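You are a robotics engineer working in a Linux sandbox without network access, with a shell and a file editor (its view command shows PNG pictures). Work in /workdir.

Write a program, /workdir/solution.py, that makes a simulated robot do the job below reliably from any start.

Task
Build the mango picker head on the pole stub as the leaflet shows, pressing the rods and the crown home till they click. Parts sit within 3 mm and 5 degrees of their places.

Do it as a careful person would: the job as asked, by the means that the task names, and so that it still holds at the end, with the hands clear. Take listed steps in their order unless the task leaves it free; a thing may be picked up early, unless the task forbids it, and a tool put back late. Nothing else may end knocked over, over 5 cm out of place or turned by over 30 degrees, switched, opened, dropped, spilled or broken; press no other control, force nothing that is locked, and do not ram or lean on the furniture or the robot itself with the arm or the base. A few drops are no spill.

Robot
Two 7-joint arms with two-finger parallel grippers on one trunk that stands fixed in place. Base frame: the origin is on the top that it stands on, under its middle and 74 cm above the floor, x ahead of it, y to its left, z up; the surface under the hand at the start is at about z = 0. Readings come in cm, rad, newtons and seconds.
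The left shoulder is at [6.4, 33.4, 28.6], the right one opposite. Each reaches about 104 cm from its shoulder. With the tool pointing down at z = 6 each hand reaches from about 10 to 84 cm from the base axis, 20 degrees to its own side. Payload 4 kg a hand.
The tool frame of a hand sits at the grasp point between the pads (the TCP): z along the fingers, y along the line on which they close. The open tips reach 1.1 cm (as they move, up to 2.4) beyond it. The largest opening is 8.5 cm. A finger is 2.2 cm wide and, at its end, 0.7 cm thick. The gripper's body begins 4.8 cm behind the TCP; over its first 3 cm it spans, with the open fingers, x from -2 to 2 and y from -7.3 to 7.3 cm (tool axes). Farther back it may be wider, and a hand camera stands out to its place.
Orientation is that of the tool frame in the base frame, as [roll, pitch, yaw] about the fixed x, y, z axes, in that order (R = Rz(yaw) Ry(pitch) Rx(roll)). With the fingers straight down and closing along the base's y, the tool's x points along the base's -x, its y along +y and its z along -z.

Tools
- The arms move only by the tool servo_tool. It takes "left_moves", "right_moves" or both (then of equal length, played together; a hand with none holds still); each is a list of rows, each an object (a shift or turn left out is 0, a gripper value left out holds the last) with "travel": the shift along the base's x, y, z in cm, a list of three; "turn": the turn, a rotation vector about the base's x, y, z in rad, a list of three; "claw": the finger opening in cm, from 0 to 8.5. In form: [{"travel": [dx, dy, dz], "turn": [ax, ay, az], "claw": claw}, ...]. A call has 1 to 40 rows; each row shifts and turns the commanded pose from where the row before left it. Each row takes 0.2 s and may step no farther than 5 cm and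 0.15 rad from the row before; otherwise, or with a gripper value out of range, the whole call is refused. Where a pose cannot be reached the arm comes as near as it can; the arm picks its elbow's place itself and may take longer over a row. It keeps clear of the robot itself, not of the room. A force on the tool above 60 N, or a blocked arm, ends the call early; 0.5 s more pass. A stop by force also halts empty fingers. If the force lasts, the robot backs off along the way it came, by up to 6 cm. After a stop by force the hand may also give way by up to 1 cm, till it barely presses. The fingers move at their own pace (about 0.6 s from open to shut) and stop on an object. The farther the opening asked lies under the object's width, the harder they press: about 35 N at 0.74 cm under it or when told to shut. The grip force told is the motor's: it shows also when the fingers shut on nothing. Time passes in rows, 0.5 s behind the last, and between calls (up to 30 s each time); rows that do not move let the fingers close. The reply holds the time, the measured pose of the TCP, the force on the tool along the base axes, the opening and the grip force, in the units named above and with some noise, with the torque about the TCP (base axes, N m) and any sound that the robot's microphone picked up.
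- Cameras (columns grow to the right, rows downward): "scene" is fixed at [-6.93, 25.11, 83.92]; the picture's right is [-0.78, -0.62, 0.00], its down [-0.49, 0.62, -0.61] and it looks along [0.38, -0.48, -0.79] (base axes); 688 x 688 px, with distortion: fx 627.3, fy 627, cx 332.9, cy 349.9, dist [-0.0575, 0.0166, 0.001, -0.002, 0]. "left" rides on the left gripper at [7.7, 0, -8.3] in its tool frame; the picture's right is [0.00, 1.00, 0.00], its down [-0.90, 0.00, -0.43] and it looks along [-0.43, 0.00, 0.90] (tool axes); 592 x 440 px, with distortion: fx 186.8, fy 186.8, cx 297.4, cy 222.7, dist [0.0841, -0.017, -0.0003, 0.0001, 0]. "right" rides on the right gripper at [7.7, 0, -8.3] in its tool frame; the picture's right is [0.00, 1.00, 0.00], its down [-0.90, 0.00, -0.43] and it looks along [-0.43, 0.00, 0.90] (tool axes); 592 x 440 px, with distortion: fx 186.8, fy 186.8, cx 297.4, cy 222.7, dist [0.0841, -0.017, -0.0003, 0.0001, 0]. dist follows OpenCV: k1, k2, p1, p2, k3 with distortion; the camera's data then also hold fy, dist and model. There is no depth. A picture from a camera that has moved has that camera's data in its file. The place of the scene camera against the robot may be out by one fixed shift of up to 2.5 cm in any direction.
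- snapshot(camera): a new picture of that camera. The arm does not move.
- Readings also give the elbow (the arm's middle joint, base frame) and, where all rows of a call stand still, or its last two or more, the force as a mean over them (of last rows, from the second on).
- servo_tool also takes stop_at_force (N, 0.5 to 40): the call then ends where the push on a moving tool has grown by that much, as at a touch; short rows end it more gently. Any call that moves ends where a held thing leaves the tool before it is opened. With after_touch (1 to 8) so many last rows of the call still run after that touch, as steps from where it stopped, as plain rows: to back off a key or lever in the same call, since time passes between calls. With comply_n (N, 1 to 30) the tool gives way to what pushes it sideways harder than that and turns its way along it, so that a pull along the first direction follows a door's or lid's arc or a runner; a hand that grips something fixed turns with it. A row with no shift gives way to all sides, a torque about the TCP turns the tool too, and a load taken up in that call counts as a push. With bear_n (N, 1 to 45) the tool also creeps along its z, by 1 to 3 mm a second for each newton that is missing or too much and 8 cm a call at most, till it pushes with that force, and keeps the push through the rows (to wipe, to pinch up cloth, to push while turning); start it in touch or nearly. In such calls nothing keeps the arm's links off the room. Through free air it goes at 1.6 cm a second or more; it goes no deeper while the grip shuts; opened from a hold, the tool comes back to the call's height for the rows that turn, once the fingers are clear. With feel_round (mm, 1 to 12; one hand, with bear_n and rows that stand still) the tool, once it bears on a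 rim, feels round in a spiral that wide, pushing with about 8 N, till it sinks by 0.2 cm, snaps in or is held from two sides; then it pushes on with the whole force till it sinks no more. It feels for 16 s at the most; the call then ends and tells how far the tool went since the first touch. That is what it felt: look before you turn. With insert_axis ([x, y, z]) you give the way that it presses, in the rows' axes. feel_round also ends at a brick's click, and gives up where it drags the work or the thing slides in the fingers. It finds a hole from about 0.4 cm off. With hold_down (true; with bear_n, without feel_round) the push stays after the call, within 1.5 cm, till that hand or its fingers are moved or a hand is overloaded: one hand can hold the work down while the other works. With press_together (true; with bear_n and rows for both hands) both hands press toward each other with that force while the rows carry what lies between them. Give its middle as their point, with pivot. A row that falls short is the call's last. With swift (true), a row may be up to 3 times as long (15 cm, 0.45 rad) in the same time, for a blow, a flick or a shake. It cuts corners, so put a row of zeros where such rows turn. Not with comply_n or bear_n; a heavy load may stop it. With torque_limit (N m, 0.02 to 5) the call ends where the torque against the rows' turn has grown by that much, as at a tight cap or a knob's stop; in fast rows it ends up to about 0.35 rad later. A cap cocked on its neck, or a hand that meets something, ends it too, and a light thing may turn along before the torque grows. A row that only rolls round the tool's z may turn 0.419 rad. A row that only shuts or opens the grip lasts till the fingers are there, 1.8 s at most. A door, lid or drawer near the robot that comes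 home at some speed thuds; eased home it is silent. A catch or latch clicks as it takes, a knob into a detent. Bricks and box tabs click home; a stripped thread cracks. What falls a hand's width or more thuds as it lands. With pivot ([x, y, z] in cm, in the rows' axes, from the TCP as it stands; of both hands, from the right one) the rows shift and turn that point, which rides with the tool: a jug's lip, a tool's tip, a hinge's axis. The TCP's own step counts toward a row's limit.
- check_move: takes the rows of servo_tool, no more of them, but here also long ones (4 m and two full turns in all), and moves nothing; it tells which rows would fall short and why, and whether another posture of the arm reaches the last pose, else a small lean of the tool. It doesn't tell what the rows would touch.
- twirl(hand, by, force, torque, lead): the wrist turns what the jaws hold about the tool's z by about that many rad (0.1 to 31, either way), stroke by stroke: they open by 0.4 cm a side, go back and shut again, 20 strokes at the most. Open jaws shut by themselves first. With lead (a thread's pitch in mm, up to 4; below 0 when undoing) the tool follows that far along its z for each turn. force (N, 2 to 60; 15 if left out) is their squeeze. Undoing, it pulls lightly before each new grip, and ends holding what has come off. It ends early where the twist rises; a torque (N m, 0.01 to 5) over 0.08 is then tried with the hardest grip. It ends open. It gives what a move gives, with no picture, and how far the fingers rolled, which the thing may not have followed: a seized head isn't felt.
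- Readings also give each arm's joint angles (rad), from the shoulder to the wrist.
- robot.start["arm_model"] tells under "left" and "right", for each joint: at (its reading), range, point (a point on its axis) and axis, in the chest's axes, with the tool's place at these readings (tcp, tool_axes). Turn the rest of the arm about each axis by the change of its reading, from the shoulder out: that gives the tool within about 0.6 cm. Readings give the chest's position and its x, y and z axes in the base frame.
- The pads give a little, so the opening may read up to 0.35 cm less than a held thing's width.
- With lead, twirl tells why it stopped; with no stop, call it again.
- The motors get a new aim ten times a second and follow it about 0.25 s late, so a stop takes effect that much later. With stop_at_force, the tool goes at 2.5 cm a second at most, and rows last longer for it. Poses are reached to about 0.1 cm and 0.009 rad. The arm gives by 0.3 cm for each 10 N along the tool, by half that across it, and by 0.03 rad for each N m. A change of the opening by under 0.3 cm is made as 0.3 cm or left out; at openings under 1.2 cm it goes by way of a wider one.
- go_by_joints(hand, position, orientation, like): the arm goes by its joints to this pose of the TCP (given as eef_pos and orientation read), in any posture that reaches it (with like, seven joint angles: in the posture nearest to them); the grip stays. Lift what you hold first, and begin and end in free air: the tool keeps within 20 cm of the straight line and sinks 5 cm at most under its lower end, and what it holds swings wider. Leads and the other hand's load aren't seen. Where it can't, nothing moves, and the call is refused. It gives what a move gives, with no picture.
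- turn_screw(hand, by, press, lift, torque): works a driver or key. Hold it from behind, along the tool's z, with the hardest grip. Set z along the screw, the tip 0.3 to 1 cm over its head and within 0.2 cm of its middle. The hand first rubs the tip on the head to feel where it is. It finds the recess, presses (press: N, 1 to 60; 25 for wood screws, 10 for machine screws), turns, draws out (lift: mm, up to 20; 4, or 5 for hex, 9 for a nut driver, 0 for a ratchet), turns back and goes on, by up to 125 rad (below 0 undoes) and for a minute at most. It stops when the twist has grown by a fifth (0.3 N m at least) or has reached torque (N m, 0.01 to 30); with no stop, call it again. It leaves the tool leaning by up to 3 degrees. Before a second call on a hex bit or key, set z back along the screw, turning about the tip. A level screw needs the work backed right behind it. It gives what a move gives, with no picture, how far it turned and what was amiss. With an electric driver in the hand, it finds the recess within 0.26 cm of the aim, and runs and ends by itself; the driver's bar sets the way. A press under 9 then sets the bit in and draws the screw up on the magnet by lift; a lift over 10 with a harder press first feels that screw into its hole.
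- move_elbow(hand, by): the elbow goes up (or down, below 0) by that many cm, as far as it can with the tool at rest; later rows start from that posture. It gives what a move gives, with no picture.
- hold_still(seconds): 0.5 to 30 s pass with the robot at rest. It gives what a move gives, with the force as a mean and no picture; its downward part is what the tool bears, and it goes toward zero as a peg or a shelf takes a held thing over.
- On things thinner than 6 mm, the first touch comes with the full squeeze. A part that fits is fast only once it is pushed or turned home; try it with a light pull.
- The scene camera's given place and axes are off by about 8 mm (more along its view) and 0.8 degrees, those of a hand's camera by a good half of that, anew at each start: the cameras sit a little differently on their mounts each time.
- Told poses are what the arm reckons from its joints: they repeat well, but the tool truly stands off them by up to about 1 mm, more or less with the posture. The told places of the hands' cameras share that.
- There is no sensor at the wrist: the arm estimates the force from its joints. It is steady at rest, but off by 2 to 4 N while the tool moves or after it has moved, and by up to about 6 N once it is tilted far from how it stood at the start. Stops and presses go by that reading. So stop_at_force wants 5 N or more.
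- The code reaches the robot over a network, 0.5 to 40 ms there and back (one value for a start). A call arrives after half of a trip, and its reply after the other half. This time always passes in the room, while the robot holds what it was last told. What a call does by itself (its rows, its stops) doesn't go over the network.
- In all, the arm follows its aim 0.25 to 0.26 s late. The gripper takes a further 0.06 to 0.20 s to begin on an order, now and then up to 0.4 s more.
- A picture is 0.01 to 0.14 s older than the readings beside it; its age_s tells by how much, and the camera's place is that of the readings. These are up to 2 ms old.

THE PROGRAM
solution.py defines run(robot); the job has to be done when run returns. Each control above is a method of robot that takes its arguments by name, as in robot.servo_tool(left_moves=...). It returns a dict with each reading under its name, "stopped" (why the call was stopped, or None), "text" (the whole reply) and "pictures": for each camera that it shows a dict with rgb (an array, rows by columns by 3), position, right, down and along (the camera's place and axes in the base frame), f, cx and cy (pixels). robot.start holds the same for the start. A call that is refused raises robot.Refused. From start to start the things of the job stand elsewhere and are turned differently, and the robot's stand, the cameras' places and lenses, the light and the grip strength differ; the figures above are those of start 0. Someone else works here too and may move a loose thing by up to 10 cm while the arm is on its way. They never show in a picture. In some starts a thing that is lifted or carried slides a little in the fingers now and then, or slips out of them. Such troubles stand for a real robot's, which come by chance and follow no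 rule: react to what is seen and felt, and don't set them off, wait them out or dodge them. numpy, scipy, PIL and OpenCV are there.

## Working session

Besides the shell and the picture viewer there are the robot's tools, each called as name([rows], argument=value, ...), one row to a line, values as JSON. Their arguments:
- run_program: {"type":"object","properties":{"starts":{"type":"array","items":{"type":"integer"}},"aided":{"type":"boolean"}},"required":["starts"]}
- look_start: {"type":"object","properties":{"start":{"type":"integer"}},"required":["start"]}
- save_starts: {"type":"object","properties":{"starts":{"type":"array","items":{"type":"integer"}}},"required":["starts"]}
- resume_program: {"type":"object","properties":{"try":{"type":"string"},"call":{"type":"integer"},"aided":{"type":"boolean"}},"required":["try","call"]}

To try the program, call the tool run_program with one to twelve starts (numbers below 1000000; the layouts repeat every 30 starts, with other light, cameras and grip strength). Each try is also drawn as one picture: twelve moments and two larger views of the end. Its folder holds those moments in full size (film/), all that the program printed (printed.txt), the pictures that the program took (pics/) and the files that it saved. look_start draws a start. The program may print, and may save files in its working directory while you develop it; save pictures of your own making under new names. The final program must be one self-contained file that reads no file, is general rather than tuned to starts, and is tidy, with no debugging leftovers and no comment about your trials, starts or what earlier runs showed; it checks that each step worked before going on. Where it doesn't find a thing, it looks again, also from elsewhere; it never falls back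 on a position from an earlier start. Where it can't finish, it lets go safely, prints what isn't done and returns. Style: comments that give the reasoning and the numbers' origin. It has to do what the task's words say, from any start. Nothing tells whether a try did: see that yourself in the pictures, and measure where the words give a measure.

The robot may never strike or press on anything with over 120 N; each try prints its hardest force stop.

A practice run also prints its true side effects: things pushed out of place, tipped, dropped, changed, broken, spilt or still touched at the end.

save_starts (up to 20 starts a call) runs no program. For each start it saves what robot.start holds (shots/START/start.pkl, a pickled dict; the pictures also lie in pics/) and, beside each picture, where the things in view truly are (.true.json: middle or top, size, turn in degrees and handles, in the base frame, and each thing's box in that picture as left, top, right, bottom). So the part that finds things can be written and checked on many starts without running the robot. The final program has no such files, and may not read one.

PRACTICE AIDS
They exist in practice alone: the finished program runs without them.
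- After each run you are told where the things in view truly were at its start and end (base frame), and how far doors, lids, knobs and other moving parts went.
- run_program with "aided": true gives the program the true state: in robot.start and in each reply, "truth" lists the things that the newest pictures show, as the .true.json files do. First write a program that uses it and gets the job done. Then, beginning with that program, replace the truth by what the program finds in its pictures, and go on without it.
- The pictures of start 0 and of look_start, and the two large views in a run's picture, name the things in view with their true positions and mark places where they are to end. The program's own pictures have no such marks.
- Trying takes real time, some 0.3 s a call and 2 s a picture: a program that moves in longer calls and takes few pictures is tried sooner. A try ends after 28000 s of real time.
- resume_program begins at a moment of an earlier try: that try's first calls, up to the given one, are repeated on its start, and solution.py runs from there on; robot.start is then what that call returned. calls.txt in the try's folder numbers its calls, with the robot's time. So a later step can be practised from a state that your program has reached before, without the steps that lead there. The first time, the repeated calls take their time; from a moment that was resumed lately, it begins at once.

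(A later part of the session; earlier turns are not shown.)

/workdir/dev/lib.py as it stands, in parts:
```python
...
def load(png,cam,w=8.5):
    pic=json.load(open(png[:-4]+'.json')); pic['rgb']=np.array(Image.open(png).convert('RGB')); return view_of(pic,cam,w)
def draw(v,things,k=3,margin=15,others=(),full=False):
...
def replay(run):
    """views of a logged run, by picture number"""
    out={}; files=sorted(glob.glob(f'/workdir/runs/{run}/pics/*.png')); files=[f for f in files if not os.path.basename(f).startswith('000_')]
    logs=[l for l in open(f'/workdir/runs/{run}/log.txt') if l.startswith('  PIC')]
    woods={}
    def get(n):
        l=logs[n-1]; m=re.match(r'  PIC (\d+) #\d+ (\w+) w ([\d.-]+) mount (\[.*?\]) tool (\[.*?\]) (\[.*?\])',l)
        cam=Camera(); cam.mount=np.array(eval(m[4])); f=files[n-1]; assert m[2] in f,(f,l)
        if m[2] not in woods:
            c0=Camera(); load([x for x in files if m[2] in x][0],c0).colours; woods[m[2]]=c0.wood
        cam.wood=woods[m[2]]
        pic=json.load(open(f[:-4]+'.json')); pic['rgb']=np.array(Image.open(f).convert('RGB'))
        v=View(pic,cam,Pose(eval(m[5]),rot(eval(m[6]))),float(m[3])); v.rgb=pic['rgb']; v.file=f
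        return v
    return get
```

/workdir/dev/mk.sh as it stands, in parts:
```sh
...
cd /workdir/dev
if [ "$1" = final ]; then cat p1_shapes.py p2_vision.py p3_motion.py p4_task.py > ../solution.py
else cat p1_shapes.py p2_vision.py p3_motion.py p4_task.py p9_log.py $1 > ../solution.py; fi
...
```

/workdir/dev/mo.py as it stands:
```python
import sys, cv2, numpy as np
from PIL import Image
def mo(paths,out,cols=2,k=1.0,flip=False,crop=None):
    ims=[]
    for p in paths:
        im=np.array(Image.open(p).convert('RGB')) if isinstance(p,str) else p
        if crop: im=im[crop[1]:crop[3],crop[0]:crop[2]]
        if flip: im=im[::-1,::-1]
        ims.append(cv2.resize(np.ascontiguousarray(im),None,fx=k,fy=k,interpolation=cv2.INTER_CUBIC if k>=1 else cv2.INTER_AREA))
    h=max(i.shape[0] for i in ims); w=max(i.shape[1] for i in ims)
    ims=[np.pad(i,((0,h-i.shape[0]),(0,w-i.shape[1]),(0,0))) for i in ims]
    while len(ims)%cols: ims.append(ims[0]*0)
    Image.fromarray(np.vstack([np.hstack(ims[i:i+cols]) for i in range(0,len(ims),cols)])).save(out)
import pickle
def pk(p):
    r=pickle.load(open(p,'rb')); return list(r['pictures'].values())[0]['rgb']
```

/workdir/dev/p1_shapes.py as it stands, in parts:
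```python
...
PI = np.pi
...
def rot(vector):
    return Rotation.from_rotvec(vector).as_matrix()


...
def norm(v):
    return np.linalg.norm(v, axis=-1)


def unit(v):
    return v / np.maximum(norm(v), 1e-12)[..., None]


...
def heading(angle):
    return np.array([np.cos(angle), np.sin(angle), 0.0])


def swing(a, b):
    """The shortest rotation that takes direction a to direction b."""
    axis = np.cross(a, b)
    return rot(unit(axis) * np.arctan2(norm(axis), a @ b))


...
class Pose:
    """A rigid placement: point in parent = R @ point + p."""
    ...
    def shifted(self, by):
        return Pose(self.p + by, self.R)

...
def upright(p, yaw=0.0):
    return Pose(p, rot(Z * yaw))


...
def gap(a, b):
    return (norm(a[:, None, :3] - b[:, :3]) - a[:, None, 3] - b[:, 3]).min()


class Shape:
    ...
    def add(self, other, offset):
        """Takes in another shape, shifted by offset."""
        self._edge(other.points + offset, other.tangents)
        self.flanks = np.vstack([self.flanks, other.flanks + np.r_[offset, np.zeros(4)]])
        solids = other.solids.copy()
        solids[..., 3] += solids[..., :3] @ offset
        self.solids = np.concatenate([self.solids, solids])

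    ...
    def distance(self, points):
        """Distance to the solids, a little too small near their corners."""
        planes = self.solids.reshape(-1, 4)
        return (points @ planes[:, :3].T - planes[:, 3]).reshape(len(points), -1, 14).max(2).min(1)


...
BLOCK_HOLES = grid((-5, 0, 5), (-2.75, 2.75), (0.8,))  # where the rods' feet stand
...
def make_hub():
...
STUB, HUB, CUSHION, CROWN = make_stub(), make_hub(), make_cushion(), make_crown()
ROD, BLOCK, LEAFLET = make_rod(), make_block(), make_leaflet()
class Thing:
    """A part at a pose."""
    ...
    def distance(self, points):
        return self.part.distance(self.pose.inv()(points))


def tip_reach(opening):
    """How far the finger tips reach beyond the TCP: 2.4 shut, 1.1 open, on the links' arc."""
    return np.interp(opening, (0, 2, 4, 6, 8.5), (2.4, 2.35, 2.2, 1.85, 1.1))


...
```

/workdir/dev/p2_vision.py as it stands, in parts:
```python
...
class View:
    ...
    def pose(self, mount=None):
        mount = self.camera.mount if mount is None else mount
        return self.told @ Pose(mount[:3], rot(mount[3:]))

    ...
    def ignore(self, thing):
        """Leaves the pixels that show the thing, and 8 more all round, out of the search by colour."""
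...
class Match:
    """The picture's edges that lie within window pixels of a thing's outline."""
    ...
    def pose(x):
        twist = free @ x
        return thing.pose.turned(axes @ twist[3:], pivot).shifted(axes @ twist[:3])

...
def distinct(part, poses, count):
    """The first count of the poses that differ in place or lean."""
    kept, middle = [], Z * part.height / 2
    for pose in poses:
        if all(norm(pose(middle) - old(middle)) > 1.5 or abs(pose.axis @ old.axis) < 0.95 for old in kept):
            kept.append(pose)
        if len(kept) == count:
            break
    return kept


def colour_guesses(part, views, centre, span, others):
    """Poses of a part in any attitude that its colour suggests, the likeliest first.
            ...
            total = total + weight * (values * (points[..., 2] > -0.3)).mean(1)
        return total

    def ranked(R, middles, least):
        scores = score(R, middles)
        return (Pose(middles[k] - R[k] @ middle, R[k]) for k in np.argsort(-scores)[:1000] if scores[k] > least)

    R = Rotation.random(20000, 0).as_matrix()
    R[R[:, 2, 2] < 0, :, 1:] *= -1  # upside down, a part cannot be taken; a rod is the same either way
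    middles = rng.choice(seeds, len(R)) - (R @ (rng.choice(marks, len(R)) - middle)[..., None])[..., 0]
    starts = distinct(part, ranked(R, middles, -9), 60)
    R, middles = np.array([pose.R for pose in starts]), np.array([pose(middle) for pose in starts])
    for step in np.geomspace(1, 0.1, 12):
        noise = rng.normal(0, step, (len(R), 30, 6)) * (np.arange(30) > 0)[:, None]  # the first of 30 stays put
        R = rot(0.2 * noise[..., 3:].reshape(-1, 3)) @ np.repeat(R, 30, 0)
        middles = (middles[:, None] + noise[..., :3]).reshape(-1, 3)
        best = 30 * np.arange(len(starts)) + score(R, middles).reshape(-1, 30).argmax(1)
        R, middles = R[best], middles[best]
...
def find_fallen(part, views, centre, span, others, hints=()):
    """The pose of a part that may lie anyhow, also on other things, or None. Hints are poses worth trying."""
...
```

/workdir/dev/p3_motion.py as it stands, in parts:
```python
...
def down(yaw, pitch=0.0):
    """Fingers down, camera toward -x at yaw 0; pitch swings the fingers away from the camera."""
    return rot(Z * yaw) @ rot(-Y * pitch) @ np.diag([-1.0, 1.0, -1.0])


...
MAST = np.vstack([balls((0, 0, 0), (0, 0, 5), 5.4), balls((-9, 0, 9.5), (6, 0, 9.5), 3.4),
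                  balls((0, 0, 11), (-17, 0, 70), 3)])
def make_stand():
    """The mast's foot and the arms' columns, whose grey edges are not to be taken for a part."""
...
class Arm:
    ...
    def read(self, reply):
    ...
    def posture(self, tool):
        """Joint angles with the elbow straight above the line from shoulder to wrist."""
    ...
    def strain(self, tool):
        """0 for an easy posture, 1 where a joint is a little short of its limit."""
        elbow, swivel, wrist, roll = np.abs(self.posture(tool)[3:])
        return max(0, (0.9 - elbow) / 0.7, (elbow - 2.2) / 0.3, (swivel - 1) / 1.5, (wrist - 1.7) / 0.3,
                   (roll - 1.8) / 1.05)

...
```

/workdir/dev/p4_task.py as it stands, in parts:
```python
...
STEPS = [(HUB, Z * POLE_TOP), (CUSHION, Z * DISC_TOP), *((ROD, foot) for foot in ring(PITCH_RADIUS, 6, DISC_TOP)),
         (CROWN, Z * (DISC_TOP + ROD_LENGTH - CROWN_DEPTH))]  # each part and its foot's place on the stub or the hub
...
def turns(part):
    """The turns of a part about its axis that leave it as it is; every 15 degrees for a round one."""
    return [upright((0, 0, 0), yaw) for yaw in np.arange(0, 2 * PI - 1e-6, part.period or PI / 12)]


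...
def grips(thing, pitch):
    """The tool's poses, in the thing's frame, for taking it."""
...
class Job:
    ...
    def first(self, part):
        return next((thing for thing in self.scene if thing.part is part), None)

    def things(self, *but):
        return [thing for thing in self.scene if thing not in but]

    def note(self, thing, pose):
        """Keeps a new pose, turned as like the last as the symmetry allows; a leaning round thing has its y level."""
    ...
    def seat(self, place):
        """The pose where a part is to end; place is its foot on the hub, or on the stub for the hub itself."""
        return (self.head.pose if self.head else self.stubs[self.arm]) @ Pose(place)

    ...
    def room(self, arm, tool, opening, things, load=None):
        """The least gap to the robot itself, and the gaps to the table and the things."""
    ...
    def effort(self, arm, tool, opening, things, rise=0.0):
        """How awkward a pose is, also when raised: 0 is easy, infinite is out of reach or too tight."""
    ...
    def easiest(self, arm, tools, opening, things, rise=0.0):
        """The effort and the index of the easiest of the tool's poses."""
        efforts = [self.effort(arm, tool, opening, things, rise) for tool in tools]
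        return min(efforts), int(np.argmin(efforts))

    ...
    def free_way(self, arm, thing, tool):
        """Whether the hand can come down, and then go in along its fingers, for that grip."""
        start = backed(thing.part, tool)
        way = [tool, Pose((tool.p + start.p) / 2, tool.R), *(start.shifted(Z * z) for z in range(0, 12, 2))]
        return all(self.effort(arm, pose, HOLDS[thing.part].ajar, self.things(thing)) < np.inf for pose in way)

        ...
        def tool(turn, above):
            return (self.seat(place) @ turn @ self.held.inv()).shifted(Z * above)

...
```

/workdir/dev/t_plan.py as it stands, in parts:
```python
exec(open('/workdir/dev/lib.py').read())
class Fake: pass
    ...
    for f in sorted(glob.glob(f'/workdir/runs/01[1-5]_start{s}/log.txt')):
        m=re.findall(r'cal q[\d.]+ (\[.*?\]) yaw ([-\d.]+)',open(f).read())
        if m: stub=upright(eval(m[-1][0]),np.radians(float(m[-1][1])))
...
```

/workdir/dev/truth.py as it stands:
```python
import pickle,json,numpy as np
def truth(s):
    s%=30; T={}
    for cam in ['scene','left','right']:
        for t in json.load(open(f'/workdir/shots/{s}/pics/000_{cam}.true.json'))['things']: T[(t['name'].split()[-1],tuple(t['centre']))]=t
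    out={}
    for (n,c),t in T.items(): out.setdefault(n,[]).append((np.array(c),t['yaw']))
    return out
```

```bash
cd /workdir/dev; python3 - <<'E'
s=open('p2_vision.py').read()
s=s.replace('''        if all(norm(pose(middle) - old(middle)) > 1.5 or abs(pose.axis @ old.axis) < 0.95 for old in kept):''','''        if all(norm(pose(middle) - old(middle)) > 1.5 or pose.axis @ old.axis < 0.95 for old in kept):''')
s=s.replace('''    R[R[:, 2, 2] < 0, :, 1:] *= -1  # upside down, a part cannot be taken; a rod is the same either way
''','''    if part is ROD:  # it is the same either way up
        R[R[:, 2, 2] < 0, :, 1:] *= -1
''')
open('p2_vision.py','w').write(s)
E
cat > t_up.py <<'E'
exec(open('/workdir/dev/lib.py').read())
def scene(run,s):
    T=truth(s); out=[]
    for n,part in (('cushion',CUSHION),('crown',CROWN),('block',BLOCK),('leaflet',LEAFLET)):
        if n in T: out.append(Thing(part,upright(T[n][0][0]*(1,1,0),np.radians(T[n][0][1]))))
    m=re.findall(r'cal q[\d.]+ (\[.*?\]) yaw ([-\d.]+)',open(f'/workdir/runs/{run}/log.txt').read())
    out.append(Thing(STUB,upright(eval(m[-1][0]),np.radians(float(m[-1][1])))))
    return out
ims=[]
for run,s,sets in (('018_start29',29,[((14,15,16,17),(28,-5,0)),((22,23,24,25),(25,22,0))]),('018_start5',5,[((14,15,16,17),(25,0,0)),((18,19,20,21),(25,-22,0))])):
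    g=replay(run); others=scene(run,s)
    for ns,c in sets:
        vs=[g(n) for n in ns]
        for v in vs:
            v.ignore(make_stand()); [v.ignore(o) for o in others if o.part is LEAFLET]
        t=time.time(); gs=colour_guesses(HUB,vs,np.array(c,float),25,others)
        print([(np.round(p(Z*3),1).tolist(),round(np.degrees(p.lean))) for p in gs])
        p=find_fallen(HUB,vs,np.array(c,float),25,others+[make_stand()])
        print(run,ns,p and (p(Z*3),np.degrees(p.lean),np.degrees(p.yaw),[round(Match(v,Thing(HUB,p),1.5,others).quality,2) for v in vs]),time.time()-t)
        if p: ims+=[cv2.resize(draw(v,[Thing(HUB,p)],4,others=others),(300,300)) for v in vs]
Image.fromarray(np.vstack([np.hstack(ims[k:k+4]) for k in range(0,len(ims),4)])).save('/tmp/up.png')
E
export OMP_NUM_THREADS=1; python3 t_up.py
```

```text
[([25.5, 16.1, 1.1], 7), ([25.4, 15.9, 3.0], 172), ([26.3, 16.3, 2.5], 160), ([26.4, 15.4, 4.4], 172), ([26.1, 15.9, 2.5], 4), ([26.1, 14.9, 3.6], 144), ([25.7, 14.6, 4.0], 141), ([25.6, 15.1, 0.8], 22), ([25.9, 15.9, 2.6], 34), ([26.2, 15.5, 2.8], 44), ([26.8, 15.2, 1.5], 30), ([24.7, 15.6, 2.7], 45)]
018_start29 (14, 15, 16, 17) (array([25.914, 16.051,  3.35 ]), np.float64(177.05479754805185), np.float64(-101.45573340537983), [0.76, 0.72, 0.69, 0.67]) 17.58558678627014
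[([25.2, 16.0, 1.4], 10), ([25.5, 16.4, 3.5], 169), ([25.5, 16.0, 2.7], 158), ([27.1, 16.6, 4.0], 150), ([25.9, 16.6, 2.8], 41), ([25.6, 16.4, 3.0], 152), ([26.4, 17.2, 3.5], 52), ([26.7, 18.2, 4.6], 123), ([26.1, 16.1, 2.6], 42), ([27.1, 18.5, 3.8], 73)]
018_start29 (22, 23, 24, 25) (array([25.704, 16.116,  3.26 ]), np.float64(176.7388474351903), np.float64(133.06704600509553), [0.65, 0.71, 0.7, 0.54]) 13.638989925384521
[([21.0, -4.9, 1.0], 5), ([20.8, -3.9, 2.5], 164), ([20.9, -4.4, 1.2], 28), ([21.7, -5.1, 4.0], 165), ([21.0, -4.5, 2.6], 164), ([21.1, -4.3, 1.4], 30), ([22.0, -4.3, 3.6], 155), ([21.4, -5.6, 0.9], 22), ([23.1, -4.9, 4.1], 134), ([22.3, -5.4, 3.1], 152), ([19.9, -7.1, 3.8], 59), ([21.5, -5.3, 4.3], 65)]
018_start5 (14, 15, 16, 17) (array([20.981, -4.554,  3.132]), np.float64(177.32495197165122), np.float64(-153.72237800219776), [0.69, 0.71, 0.74, 0.77]) 15.545460939407349
[([21.1, -4.4, 3.3], 176), ([20.4, -4.4, 0.5], 10), ([20.8, -5.2, 1.8], 6), ([21.2, -5.3, 4.6], 177), ([21.7, -5.1, 3.7], 158), ([21.1, -5.1, 2.1], 18), ([21.0, -4.7, 2.1], 37), ([20.8, -4.4, 2.0], 34), ([20.7, -5.1, 2.3], 162), ([20.6, -5.6, 1.9], 35), ([22.9, -6.1, 5.0], 112), ([22.9, -5.8, 5.5], 134)]
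018_start5 (18, 19, 20, 21) (array([20.944, -4.692,  3.33 ]), np.float64(177.5183673609979), np.float64(-25.26297502363204), [0.71, 0.76, 0.72, 0.75]) 18.029846906661987
```

View /tmp/up.png

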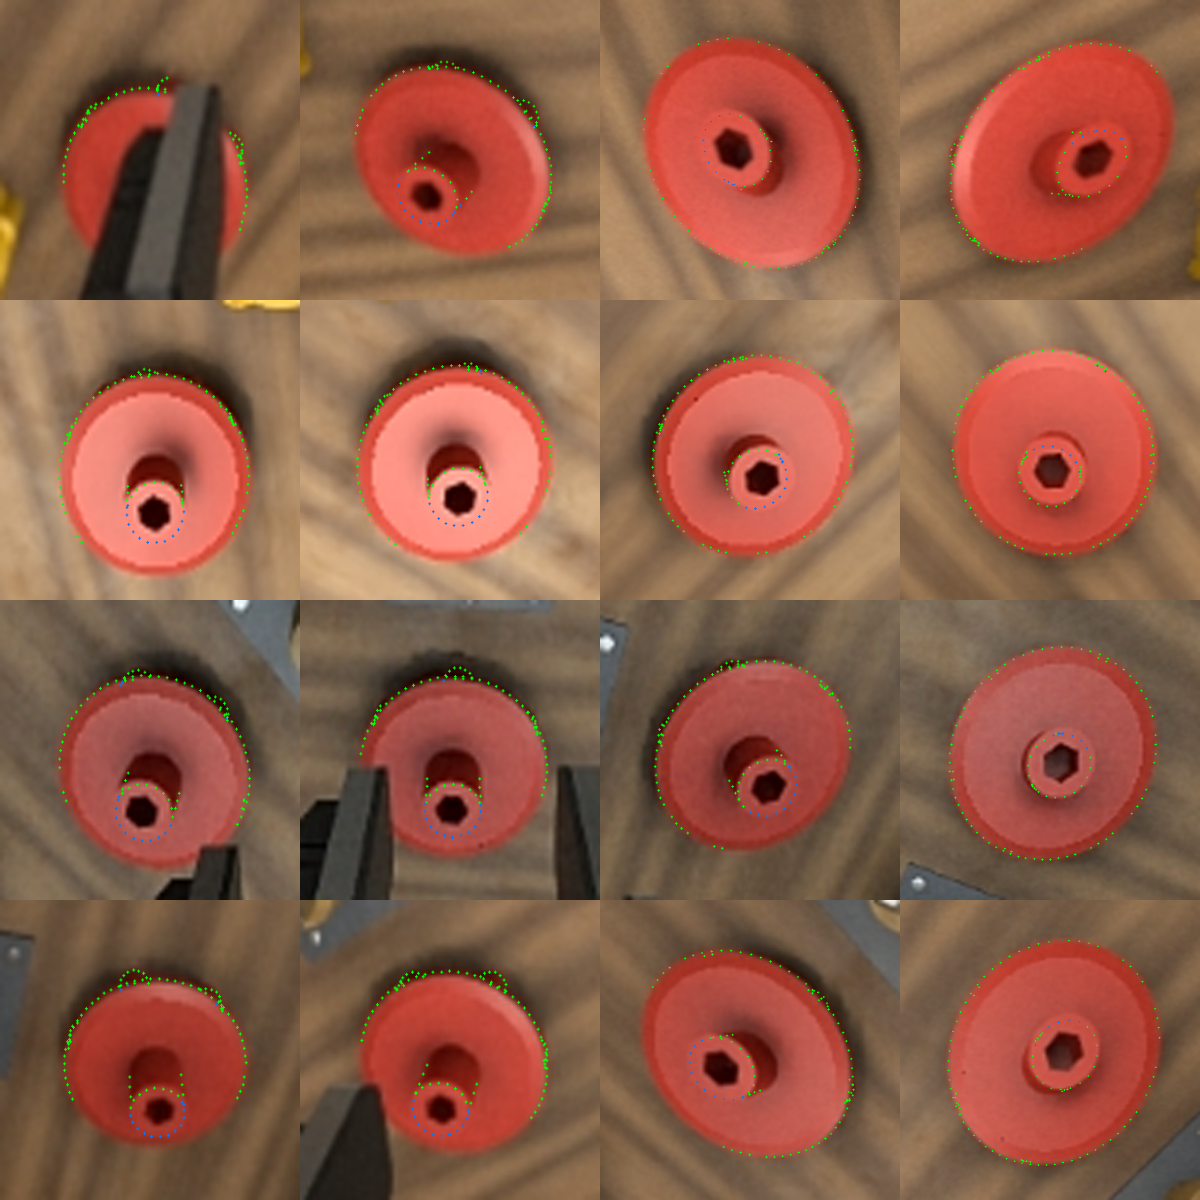

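```bash
cd /workdir/dev; grep -n "TRUTH\|TROUBLE\|fallen\|chose\|INJECT\|find " ../runs/018_start3/log.txt | cut -c1-200 | head -50; cat > t_c.py <<'E'
exec(open('/workdir/dev/lib.py').read())
ims=[]
for run in ('018_start0','018_start1','018_start2','018_start6'):
    L=open(f'/workdir/runs/{run}/log.txt').read().split('\n'); g=replay(run)
    k=0
    for i,l in enumerate(L):
        m=re.match(r'  fit cushion q[\d.]+ (\[.*?\]) yaw ([-\d.]+) lean ([\d.]+)',l)
        if l.startswith('  PIC'): n=int(l.split()[1])
        if m and float(m[3])<3 and norm(np.array(eval(m[1]))-g(n).tool.p)<10 and k<3:
            k+=1; ims.append(cv2.resize(draw(g(n),[Thing(CUSHION,upright(eval(m[1])))],4),(280,280)))
Image.fromarray(np.vstack([np.hstack(ims[k:k+4]) for k in range(0,len(ims)//4*4,4)])).save('/tmp/c.png')
E
python3 t_c.py
```

```text
10:  find pole stub in 2: [24.29, -0.11, 0.0] yaw 89.6 lean 0.0
11:  find leaflet in 2: [54.83, -5.69, 0.0] yaw -96.2 lean 0.0 | err [-0.17, -0.09, -0.05] dyaw -0.2 tilt 0 z [0.0, 26.5]
50:  find rod block in 3: [13.37, -8.73, 0.0] yaw 97.1 lean 0.0 | err [-0.03, 0.07, 0.0] dyaw -0.9 tilt 0 z [0.0, 3.4]
51:  find hub in 3: [32.75, 11.16, 0.0] yaw 38.4 lean 0.0 | err [0.15, -0.04, 0.0] dyaw -1.6 tilt 0 z [0.0, 6.0]
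52:  find crown in 3: [23.46, 36.01, 0.0] yaw 50.7 lean 0.0 | err [-0.04, -0.19, -0.05] dyaw -0.3 tilt 0 z [0.0, 6.9]
53:  find cushion in 3: [44.24, 28.18, 0.0] yaw 0.0 lean 0.0 | err [0.24, -0.02, -0.05] dyaw -0.0 tilt 0 z [0.0, 3.1]
57:  chose left pitch 0.0
74:!! INJECT drop of hub at row 2/12 #37
75:   #38 t91 l servo 9 {'claw': 0} p[30.22, 7.15, 13.5] F[-0.2, 1.7, -2.1] w0.0/31.4 el[35.29, 34.69, 58.81] q3 -1.33 q7 0.75  STOP INJECTED: the held thing left the tool
76:  TROUBLE in set_in: INJECTED: the held thing left the tool
77:Mishap with the hub: INJECTED: the held thing left the tool
94:  fallen hub in 4 15.7s: [31.79, 9.7, 0.0] yaw -83.4 lean 0.0 | err [-0.01, -0.1, 0.0] dyaw 0.6 tilt 0 z [0.0, 6.0]
96:  TRUTH hub [31.8, 9.8, 3.0] yaw 96.0 tilt 0 [0.0, 6.0]
100:  chose left pitch 0.0
137:  chose left pitch 0.0
150:!! INJECT drop of cushion at row 1/2 #77
151:   #78 t173 l servo 8 {'claw': 4.7} p[43.89, 28.16, 5.23] F[0.4, 1.0, -0.8] w4.72/0.3 el[34.0, 52.9, 52.88] q3 -1.16 q7 0.40  STOP INJECTED: the held thing left the tool
152:  TROUBLE in take: INJECTED: the held thing left the tool
153:Mishap with the cushion: INJECTED: the held thing left the tool
168:  fallen cushion in 4 3.4s: [43.66, 28.07, 0.0] yaw 89.6 lean 0.0 | err [-0.04, -0.13, -0.05] dyaw -0.0 tilt 0 z [0.0, 3.1]
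170:  TRUTH cushion [43.7, 28.2, 1.6] yaw -101.0 tilt 0 [0.0, 3.1]
174:  chose left pitch 0.0
212:  chose left pitch 0.0
231:!! INJECT drop of rod at row 1/15 #119
232:   #120 t255 l servo 8 {'claw': 0} p[19.47, -8.94, 19.15] F[0.2, -0.8, -2.2] w0.0/31.4 el[27.02, 19.08, 62.31] q3 -1.03 q7 -1.20 {'heard': 'thud'} STOP INJECTED: the held thing left the tool
233:  TROUBLE in set_in: INJECTED: the held thing left the tool
234:Mishap with the rod: INJECTED: the held thing left the tool
249:  fallen rod in 4 5.1s: [25.33, -17.56, 0.4] yaw 65.2 lean 90.0 | err [-0.14, -0.16, 0.0] dyaw -0.0 tilt 90 z [-0.1, 0.9]
251:  TRUTH rod [25.4, -11.9, 0.4] yaw 1.0 tilt 90 [-0.1, 0.9]
255:  TROUBLE in choose: the rod cannot be reached
270:  fallen rod in 4 8.4s: [25.15, -6.54, 0.4] yaw 165.8 lean 90.0 | err [-0.16, -0.14, 0.0] dyaw 0.0 tilt 90 z [-0.1, 0.9]
272:  TRUTH rod [25.4, -11.9, 0.4] yaw 1.0 tilt 90 [-0.1, 0.9]
276:  chose left pitch 0.0
319:  chose left pitch 0.0
360:  chose left pitch 0.0
379:!! INJECT drop of rod at row 6/10 #192
380:   #193 t382 l servo 13 {'claw': 0} p[19.76, -2.63, 24.66] F[-2.0, 0.7, -0.8] w0.0/31.7 el[27.91, 26.59, 64.0] q3 -1.36 q7 -0.28 {'heard': 'thud'} STOP INJECTED: the held thing left the tool
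381:  TROUBLE in set_in: INJECTED: the held thing left the tool
382:Mishap with the rod: INJECTED: the held thing left the tool
397:  fallen rod in 4 4.4s: [15.71, -8.36, 3.87] yaw 76.2 lean 89.1 | err [-0.11, -0.37, 0.15] dyaw 0.0 tilt 90 z [3.3, 4.3]
399:  TRUTH rod [16.2, -2.5, 3.8] yaw -4.0 tilt 90 [3.3, 4.3]
400:  TRUTH rod [24.0, 4.8, 14.5] yaw -89.0 tilt 0 [9.0, 20.0]
401:  TRUTH rod [19.9, 2.4, 14.5] yaw -105.0 tilt 0 [9.0, 20.0]
402:  TRUTH rod [25.4, -11.9, 0.4] yaw 1.0 tilt 90 [-0.1, 0.9]
406:  TROUBLE in choose: the rod cannot be reached
420:  fallen rod in 4 4.3s: [16.49, 2.64, 3.98] yaw 81.8 lean 90.2 | err [-0.09, -0.35, 0.16] dyaw 0.0 tilt 90 z [3.3, 4.3]
422:  TRUTH rod [16.2, -2.5, 3.8] yaw -4.0 tilt 90 [3.3, 4.3]
423:  TRUTH rod [24.0, 4.8, 14.5] yaw -89.0 tilt 0 [9.0, 20.0]
424:  TRUTH rod [19.9, 2.4, 14.5] yaw -105.0 tilt 0 [9.0, 20.0]
425:  TRUTH rod [25.4, -11.9, 0.4] yaw 1.0 tilt 90 [-0.1, 0.9]
```

View /tmp/c.png

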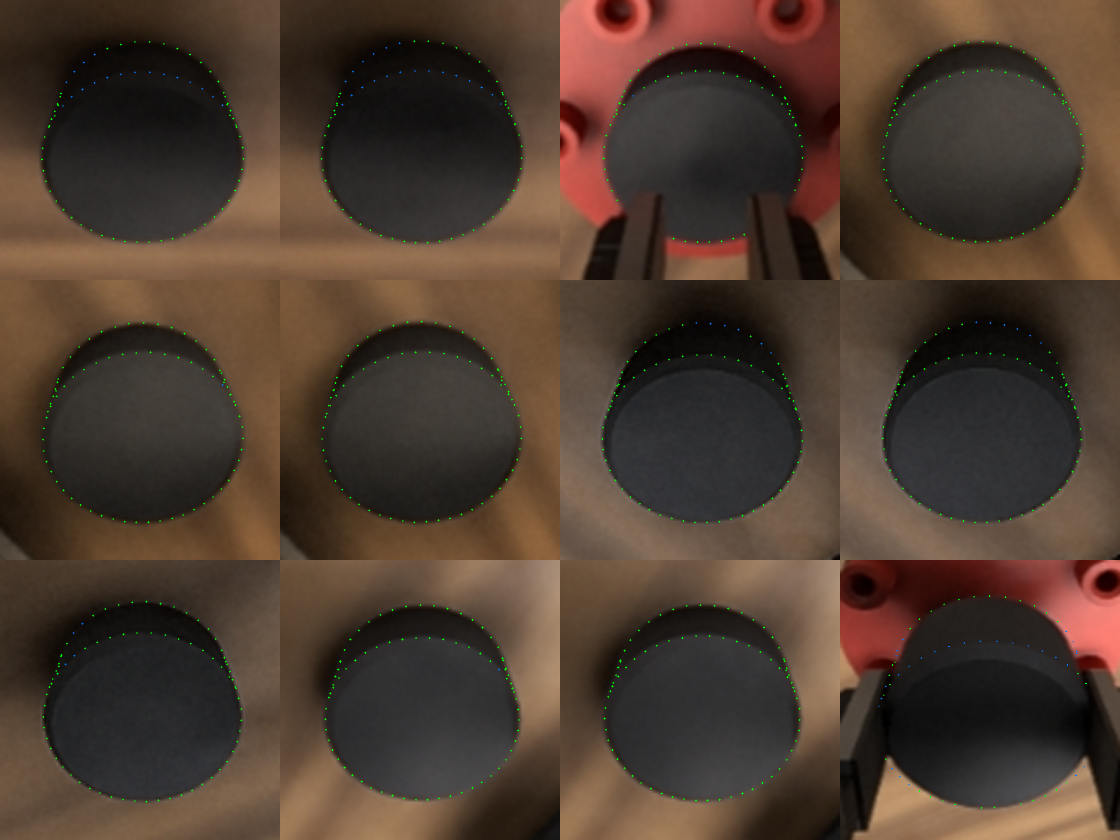

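```bash
cd /workdir/dev; cat > t_lie.py <<'E'
exec(open('/workdir/dev/lib.py').read())
class Fake: pass
def make_job(s,nrods=0):
    rb=Fake(); rb.start=pickle.load(open(f'/workdir/shots/{s}/start.pkl','rb')); job=Job(rb); T=truth(s)
    for n,part in (('crown',CROWN),('block',BLOCK),('leaflet',LEAFLET)):
        if n in T: job.note(Thing(part,None),upright(T[n][0][0]*(1,1,0),np.radians(T[n][0][1])))
    stub=None
    for f in sorted(glob.glob(f'/workdir/runs/01[1-5]_start{s}/log.txt')):
        m=re.findall(r'cal q[\d.]+ (\[.*?\]) yaw ([-\d.]+)',open(f).read())
        if m: stub=upright(eval(m[-1][0]),np.radians(float(m[-1][1])))
    if stub is None or not job.first(BLOCK): return None
    job.note(Thing(STUB,None),stub); job.stubs={a:stub for a in job.arms}
    job.stock={Thing(ROD,job.first(BLOCK).pose@Pose(h)):h for h in BLOCK_HOLES[nrods+1:]}; job.scene+=job.stock
    job.arm=job.arms[1]
    job.head=Thing(make_hub(),job.seat(STEPS[0][1])); job.scene.append(job.head)
    for part,place in STEPS[1:2+nrods]: job.head.part.add(part,place)
    return job
def why(job,arm,tool,opening,things,rise):
    st=max(arm.strain(tool),arm.strain(tool.shifted(Z*rise))); own,g=job.room(arm,tool,opening,things)
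    r=[]
    if arm.strain(tool)>=1: r.append('S'+str(np.round(arm.posture(tool)[3:],1)))
    elif st>=1: r.append('R'+str(np.round(arm.posture(tool.shifted(Z*rise))[3:],1)))
    if own<0: r.append(f'own{own:.1f}')
    if g.min()<.05: r.append((['table']+[t.part.name for t in things])[g.argmin()]+f'{g.min():.1f}')
    return ' '.join(r) or 'OK'
if __name__=='__main__' and sys.argv[0].endswith('t_lie.py'):
    job=make_job(3,0)
    for nm,a,b in (('table',(25.4,-17.4,.4),(25.4,-6.4,.4)),):
      for e0,e1 in ((a,b),(b,a)):
        th=Thing(ROD,None); job.note(th,Pose(e0,swing(Z,unit(np.array(e1)-e0))))
        for pitch in (0.6,0.8,1.0,1.25,1.5):
            g=grips(th,pitch)[0]
            for arm in job.arms:
                ends=[why(job,arm,job.seat(STEPS[2][1])@t@g,1.8,job.things(th),3.4) for t in turns(ROD)]
                print(e1,pitch,arm.side,'|',why(job,arm,th.pose@g,2.4,job.things(th),13),'| free',job.free_way(arm,th,th.pose@g),'| seat ok',ends.count('OK'))
        job.scene.remove(th)
E
python3 t_lie.py
```

```text
(25.4, -6.4, 0.4) 0.6 right | S[ 1.4  0.3  1.5 -3. ] hub-4.9 | free False | seat ok 24
(25.4, -6.4, 0.4) 0.6 left | R[ 2.5 -2.2  0.9  3.1] hub-4.9 | free False | seat ok 20
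(25.4, -6.4, 0.4) 0.8 right | S[ 1.6  0.3  1.3 -2.9] hub-6.0 | free False | seat ok 15
(25.4, -6.4, 0.4) 0.8 left | S[ 2.4 -2.4  0.9 -3. ] hub-6.0 | free False | seat ok 19
(25.4, -6.4, 0.4) 1.0 right | S[ 1.8  0.3  1.  -2.9] hub-5.5 | free False | seat ok 9
(25.4, -6.4, 0.4) 1.0 left | S[ 2.3 -2.4  0.5  3. ] hub-5.5 | free False | seat ok 12
(25.4, -6.4, 0.4) 1.25 right | hub-4.5 | free False | seat ok 6
(25.4, -6.4, 0.4) 1.25 left | hub-4.5 | free False | seat ok 6
(25.4, -6.4, 0.4) 1.5 right | hub-3.0 | free False | seat ok 1
(25.4, -6.4, 0.4) 1.5 left | hub-3.0 | free False | seat ok 4
(25.4, -17.4, 0.4) 0.6 right | S[ 2.6 -1.6  0.8 -2.4] | free False | seat ok 24
(25.4, -17.4, 0.4) 0.6 left | S[ 0.   0.3  2.4 -2.8] | free False | seat ok 20
(25.4, -17.4, 0.4) 0.8 right | S[ 2.7 -1.8  0.8 -2.4] | free False | seat ok 15
(25.4, -17.4, 0.4) 0.8 left | S[ 0.   0.2  2.3 -2.8] | free False | seat ok 19
(25.4, -17.4, 0.4) 1.0 right | S[ 2.7 -2.   0.7 -2.6] | free False | seat ok 9
(25.4, -17.4, 0.4) 1.0 left | S[ 0.7  0.2  1.7 -2.9] | free False | seat ok 12
(25.4, -17.4, 0.4) 1.25 right | S[ 2.6 -2.2  0.4 -2.9] | free False | seat ok 6
(25.4, -17.4, 0.4) 1.25 left | S[ 1.2  0.1  1.3 -2.9] | free False | seat ok 6
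(25.4, -17.4, 0.4) 1.5 right | S[ 2.5 -0.8  0.1  1.7] hub-0.1 | free False | seat ok 1
(25.4, -17.4, 0.4) 1.5 left | hub-0.1 | free False | seat ok 4
```

```bash
cd /workdir/dev; cat > t_lie2.py <<'E'
exec(open('/workdir/dev/t_lie.py').read())
rng=np.random.default_rng(0); res=[]
P=(0.6,0.8,1.0,1.25,1.5,-1.0,-1.25,-1.5)
def lying_grip(pitch,spot):
    R=down(0,abs(pitch)); 
    g=Pose(spot*Z-R[:,2]*(tip_reach(.8)-1),R if pitch>0 else R@rot(Z*PI))
    p=abs(pitch); return g.shifted(-X*(np.sin(p)+1.1*abs(np.cos(p))-0.3))
for s in range(30):
    for rep in range(6):
        n=int(rng.integers(0,6)); job=make_job(s,n)
        if job is None: break
        b=job.first(BLOCK).pose.p; h=job.head.pose.p*(1,1,0)
        for _ in range(100):
            c=b+(h-b)*rng.uniform(0,1.1)+np.r_[rng.normal(0,6,2),.4]; d=heading(rng.uniform(0,7))
            pts=np.linspace(c-5.5*d,c+5.5*d,12)
            if min(t.distance(pts).min() for t in job.scene)>.4 and gap(np.c_[pts,np.full(12,.4)],MAST)>0: break
        ok={}; anytake=False
        for sg in (1,-1):
            th=Thing(ROD,None); job.note(th,Pose(c-5.5*d*sg,swing(Z,d*sg)))
            for pitch,spot in itertools.product((*P,1.8,-1.8),(9,7,10.2,5.5)):
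                g=lying_grip(pitch,spot)
                for arm in job.arms:
                    t=job.effort(arm,th.pose@g,2.4,job.things(th),13)<np.inf and job.free_way(arm,th,th.pose@g)
                    anytake|=t
                    if t and abs(pitch)<1.6 and spot!=5.5 and job.easiest(arm,[job.seat(STEPS[2+n][1])@u@g for u in turns(ROD)],1.8,job.things(th),3.4)[0]<np.inf: ok[pitch,spot]=1
            job.scene.remove(th)
        res.append((any(p>0 and sp==9 for p,sp in ok),any(sp==9 for p,sp in ok),any(p>0 for p,sp in ok),bool(ok),anytake))
print(len(res),'base, +neg, +spots, both, anytake',np.mean(res,0))
E
time python3 t_lie2.py
```

```text
174 base, +neg, +spots, both, anytake [0.856 0.885 0.902 0.92  0.925]
real	4m49.838s
user	4m49.536s
sys	0m0.392s
```

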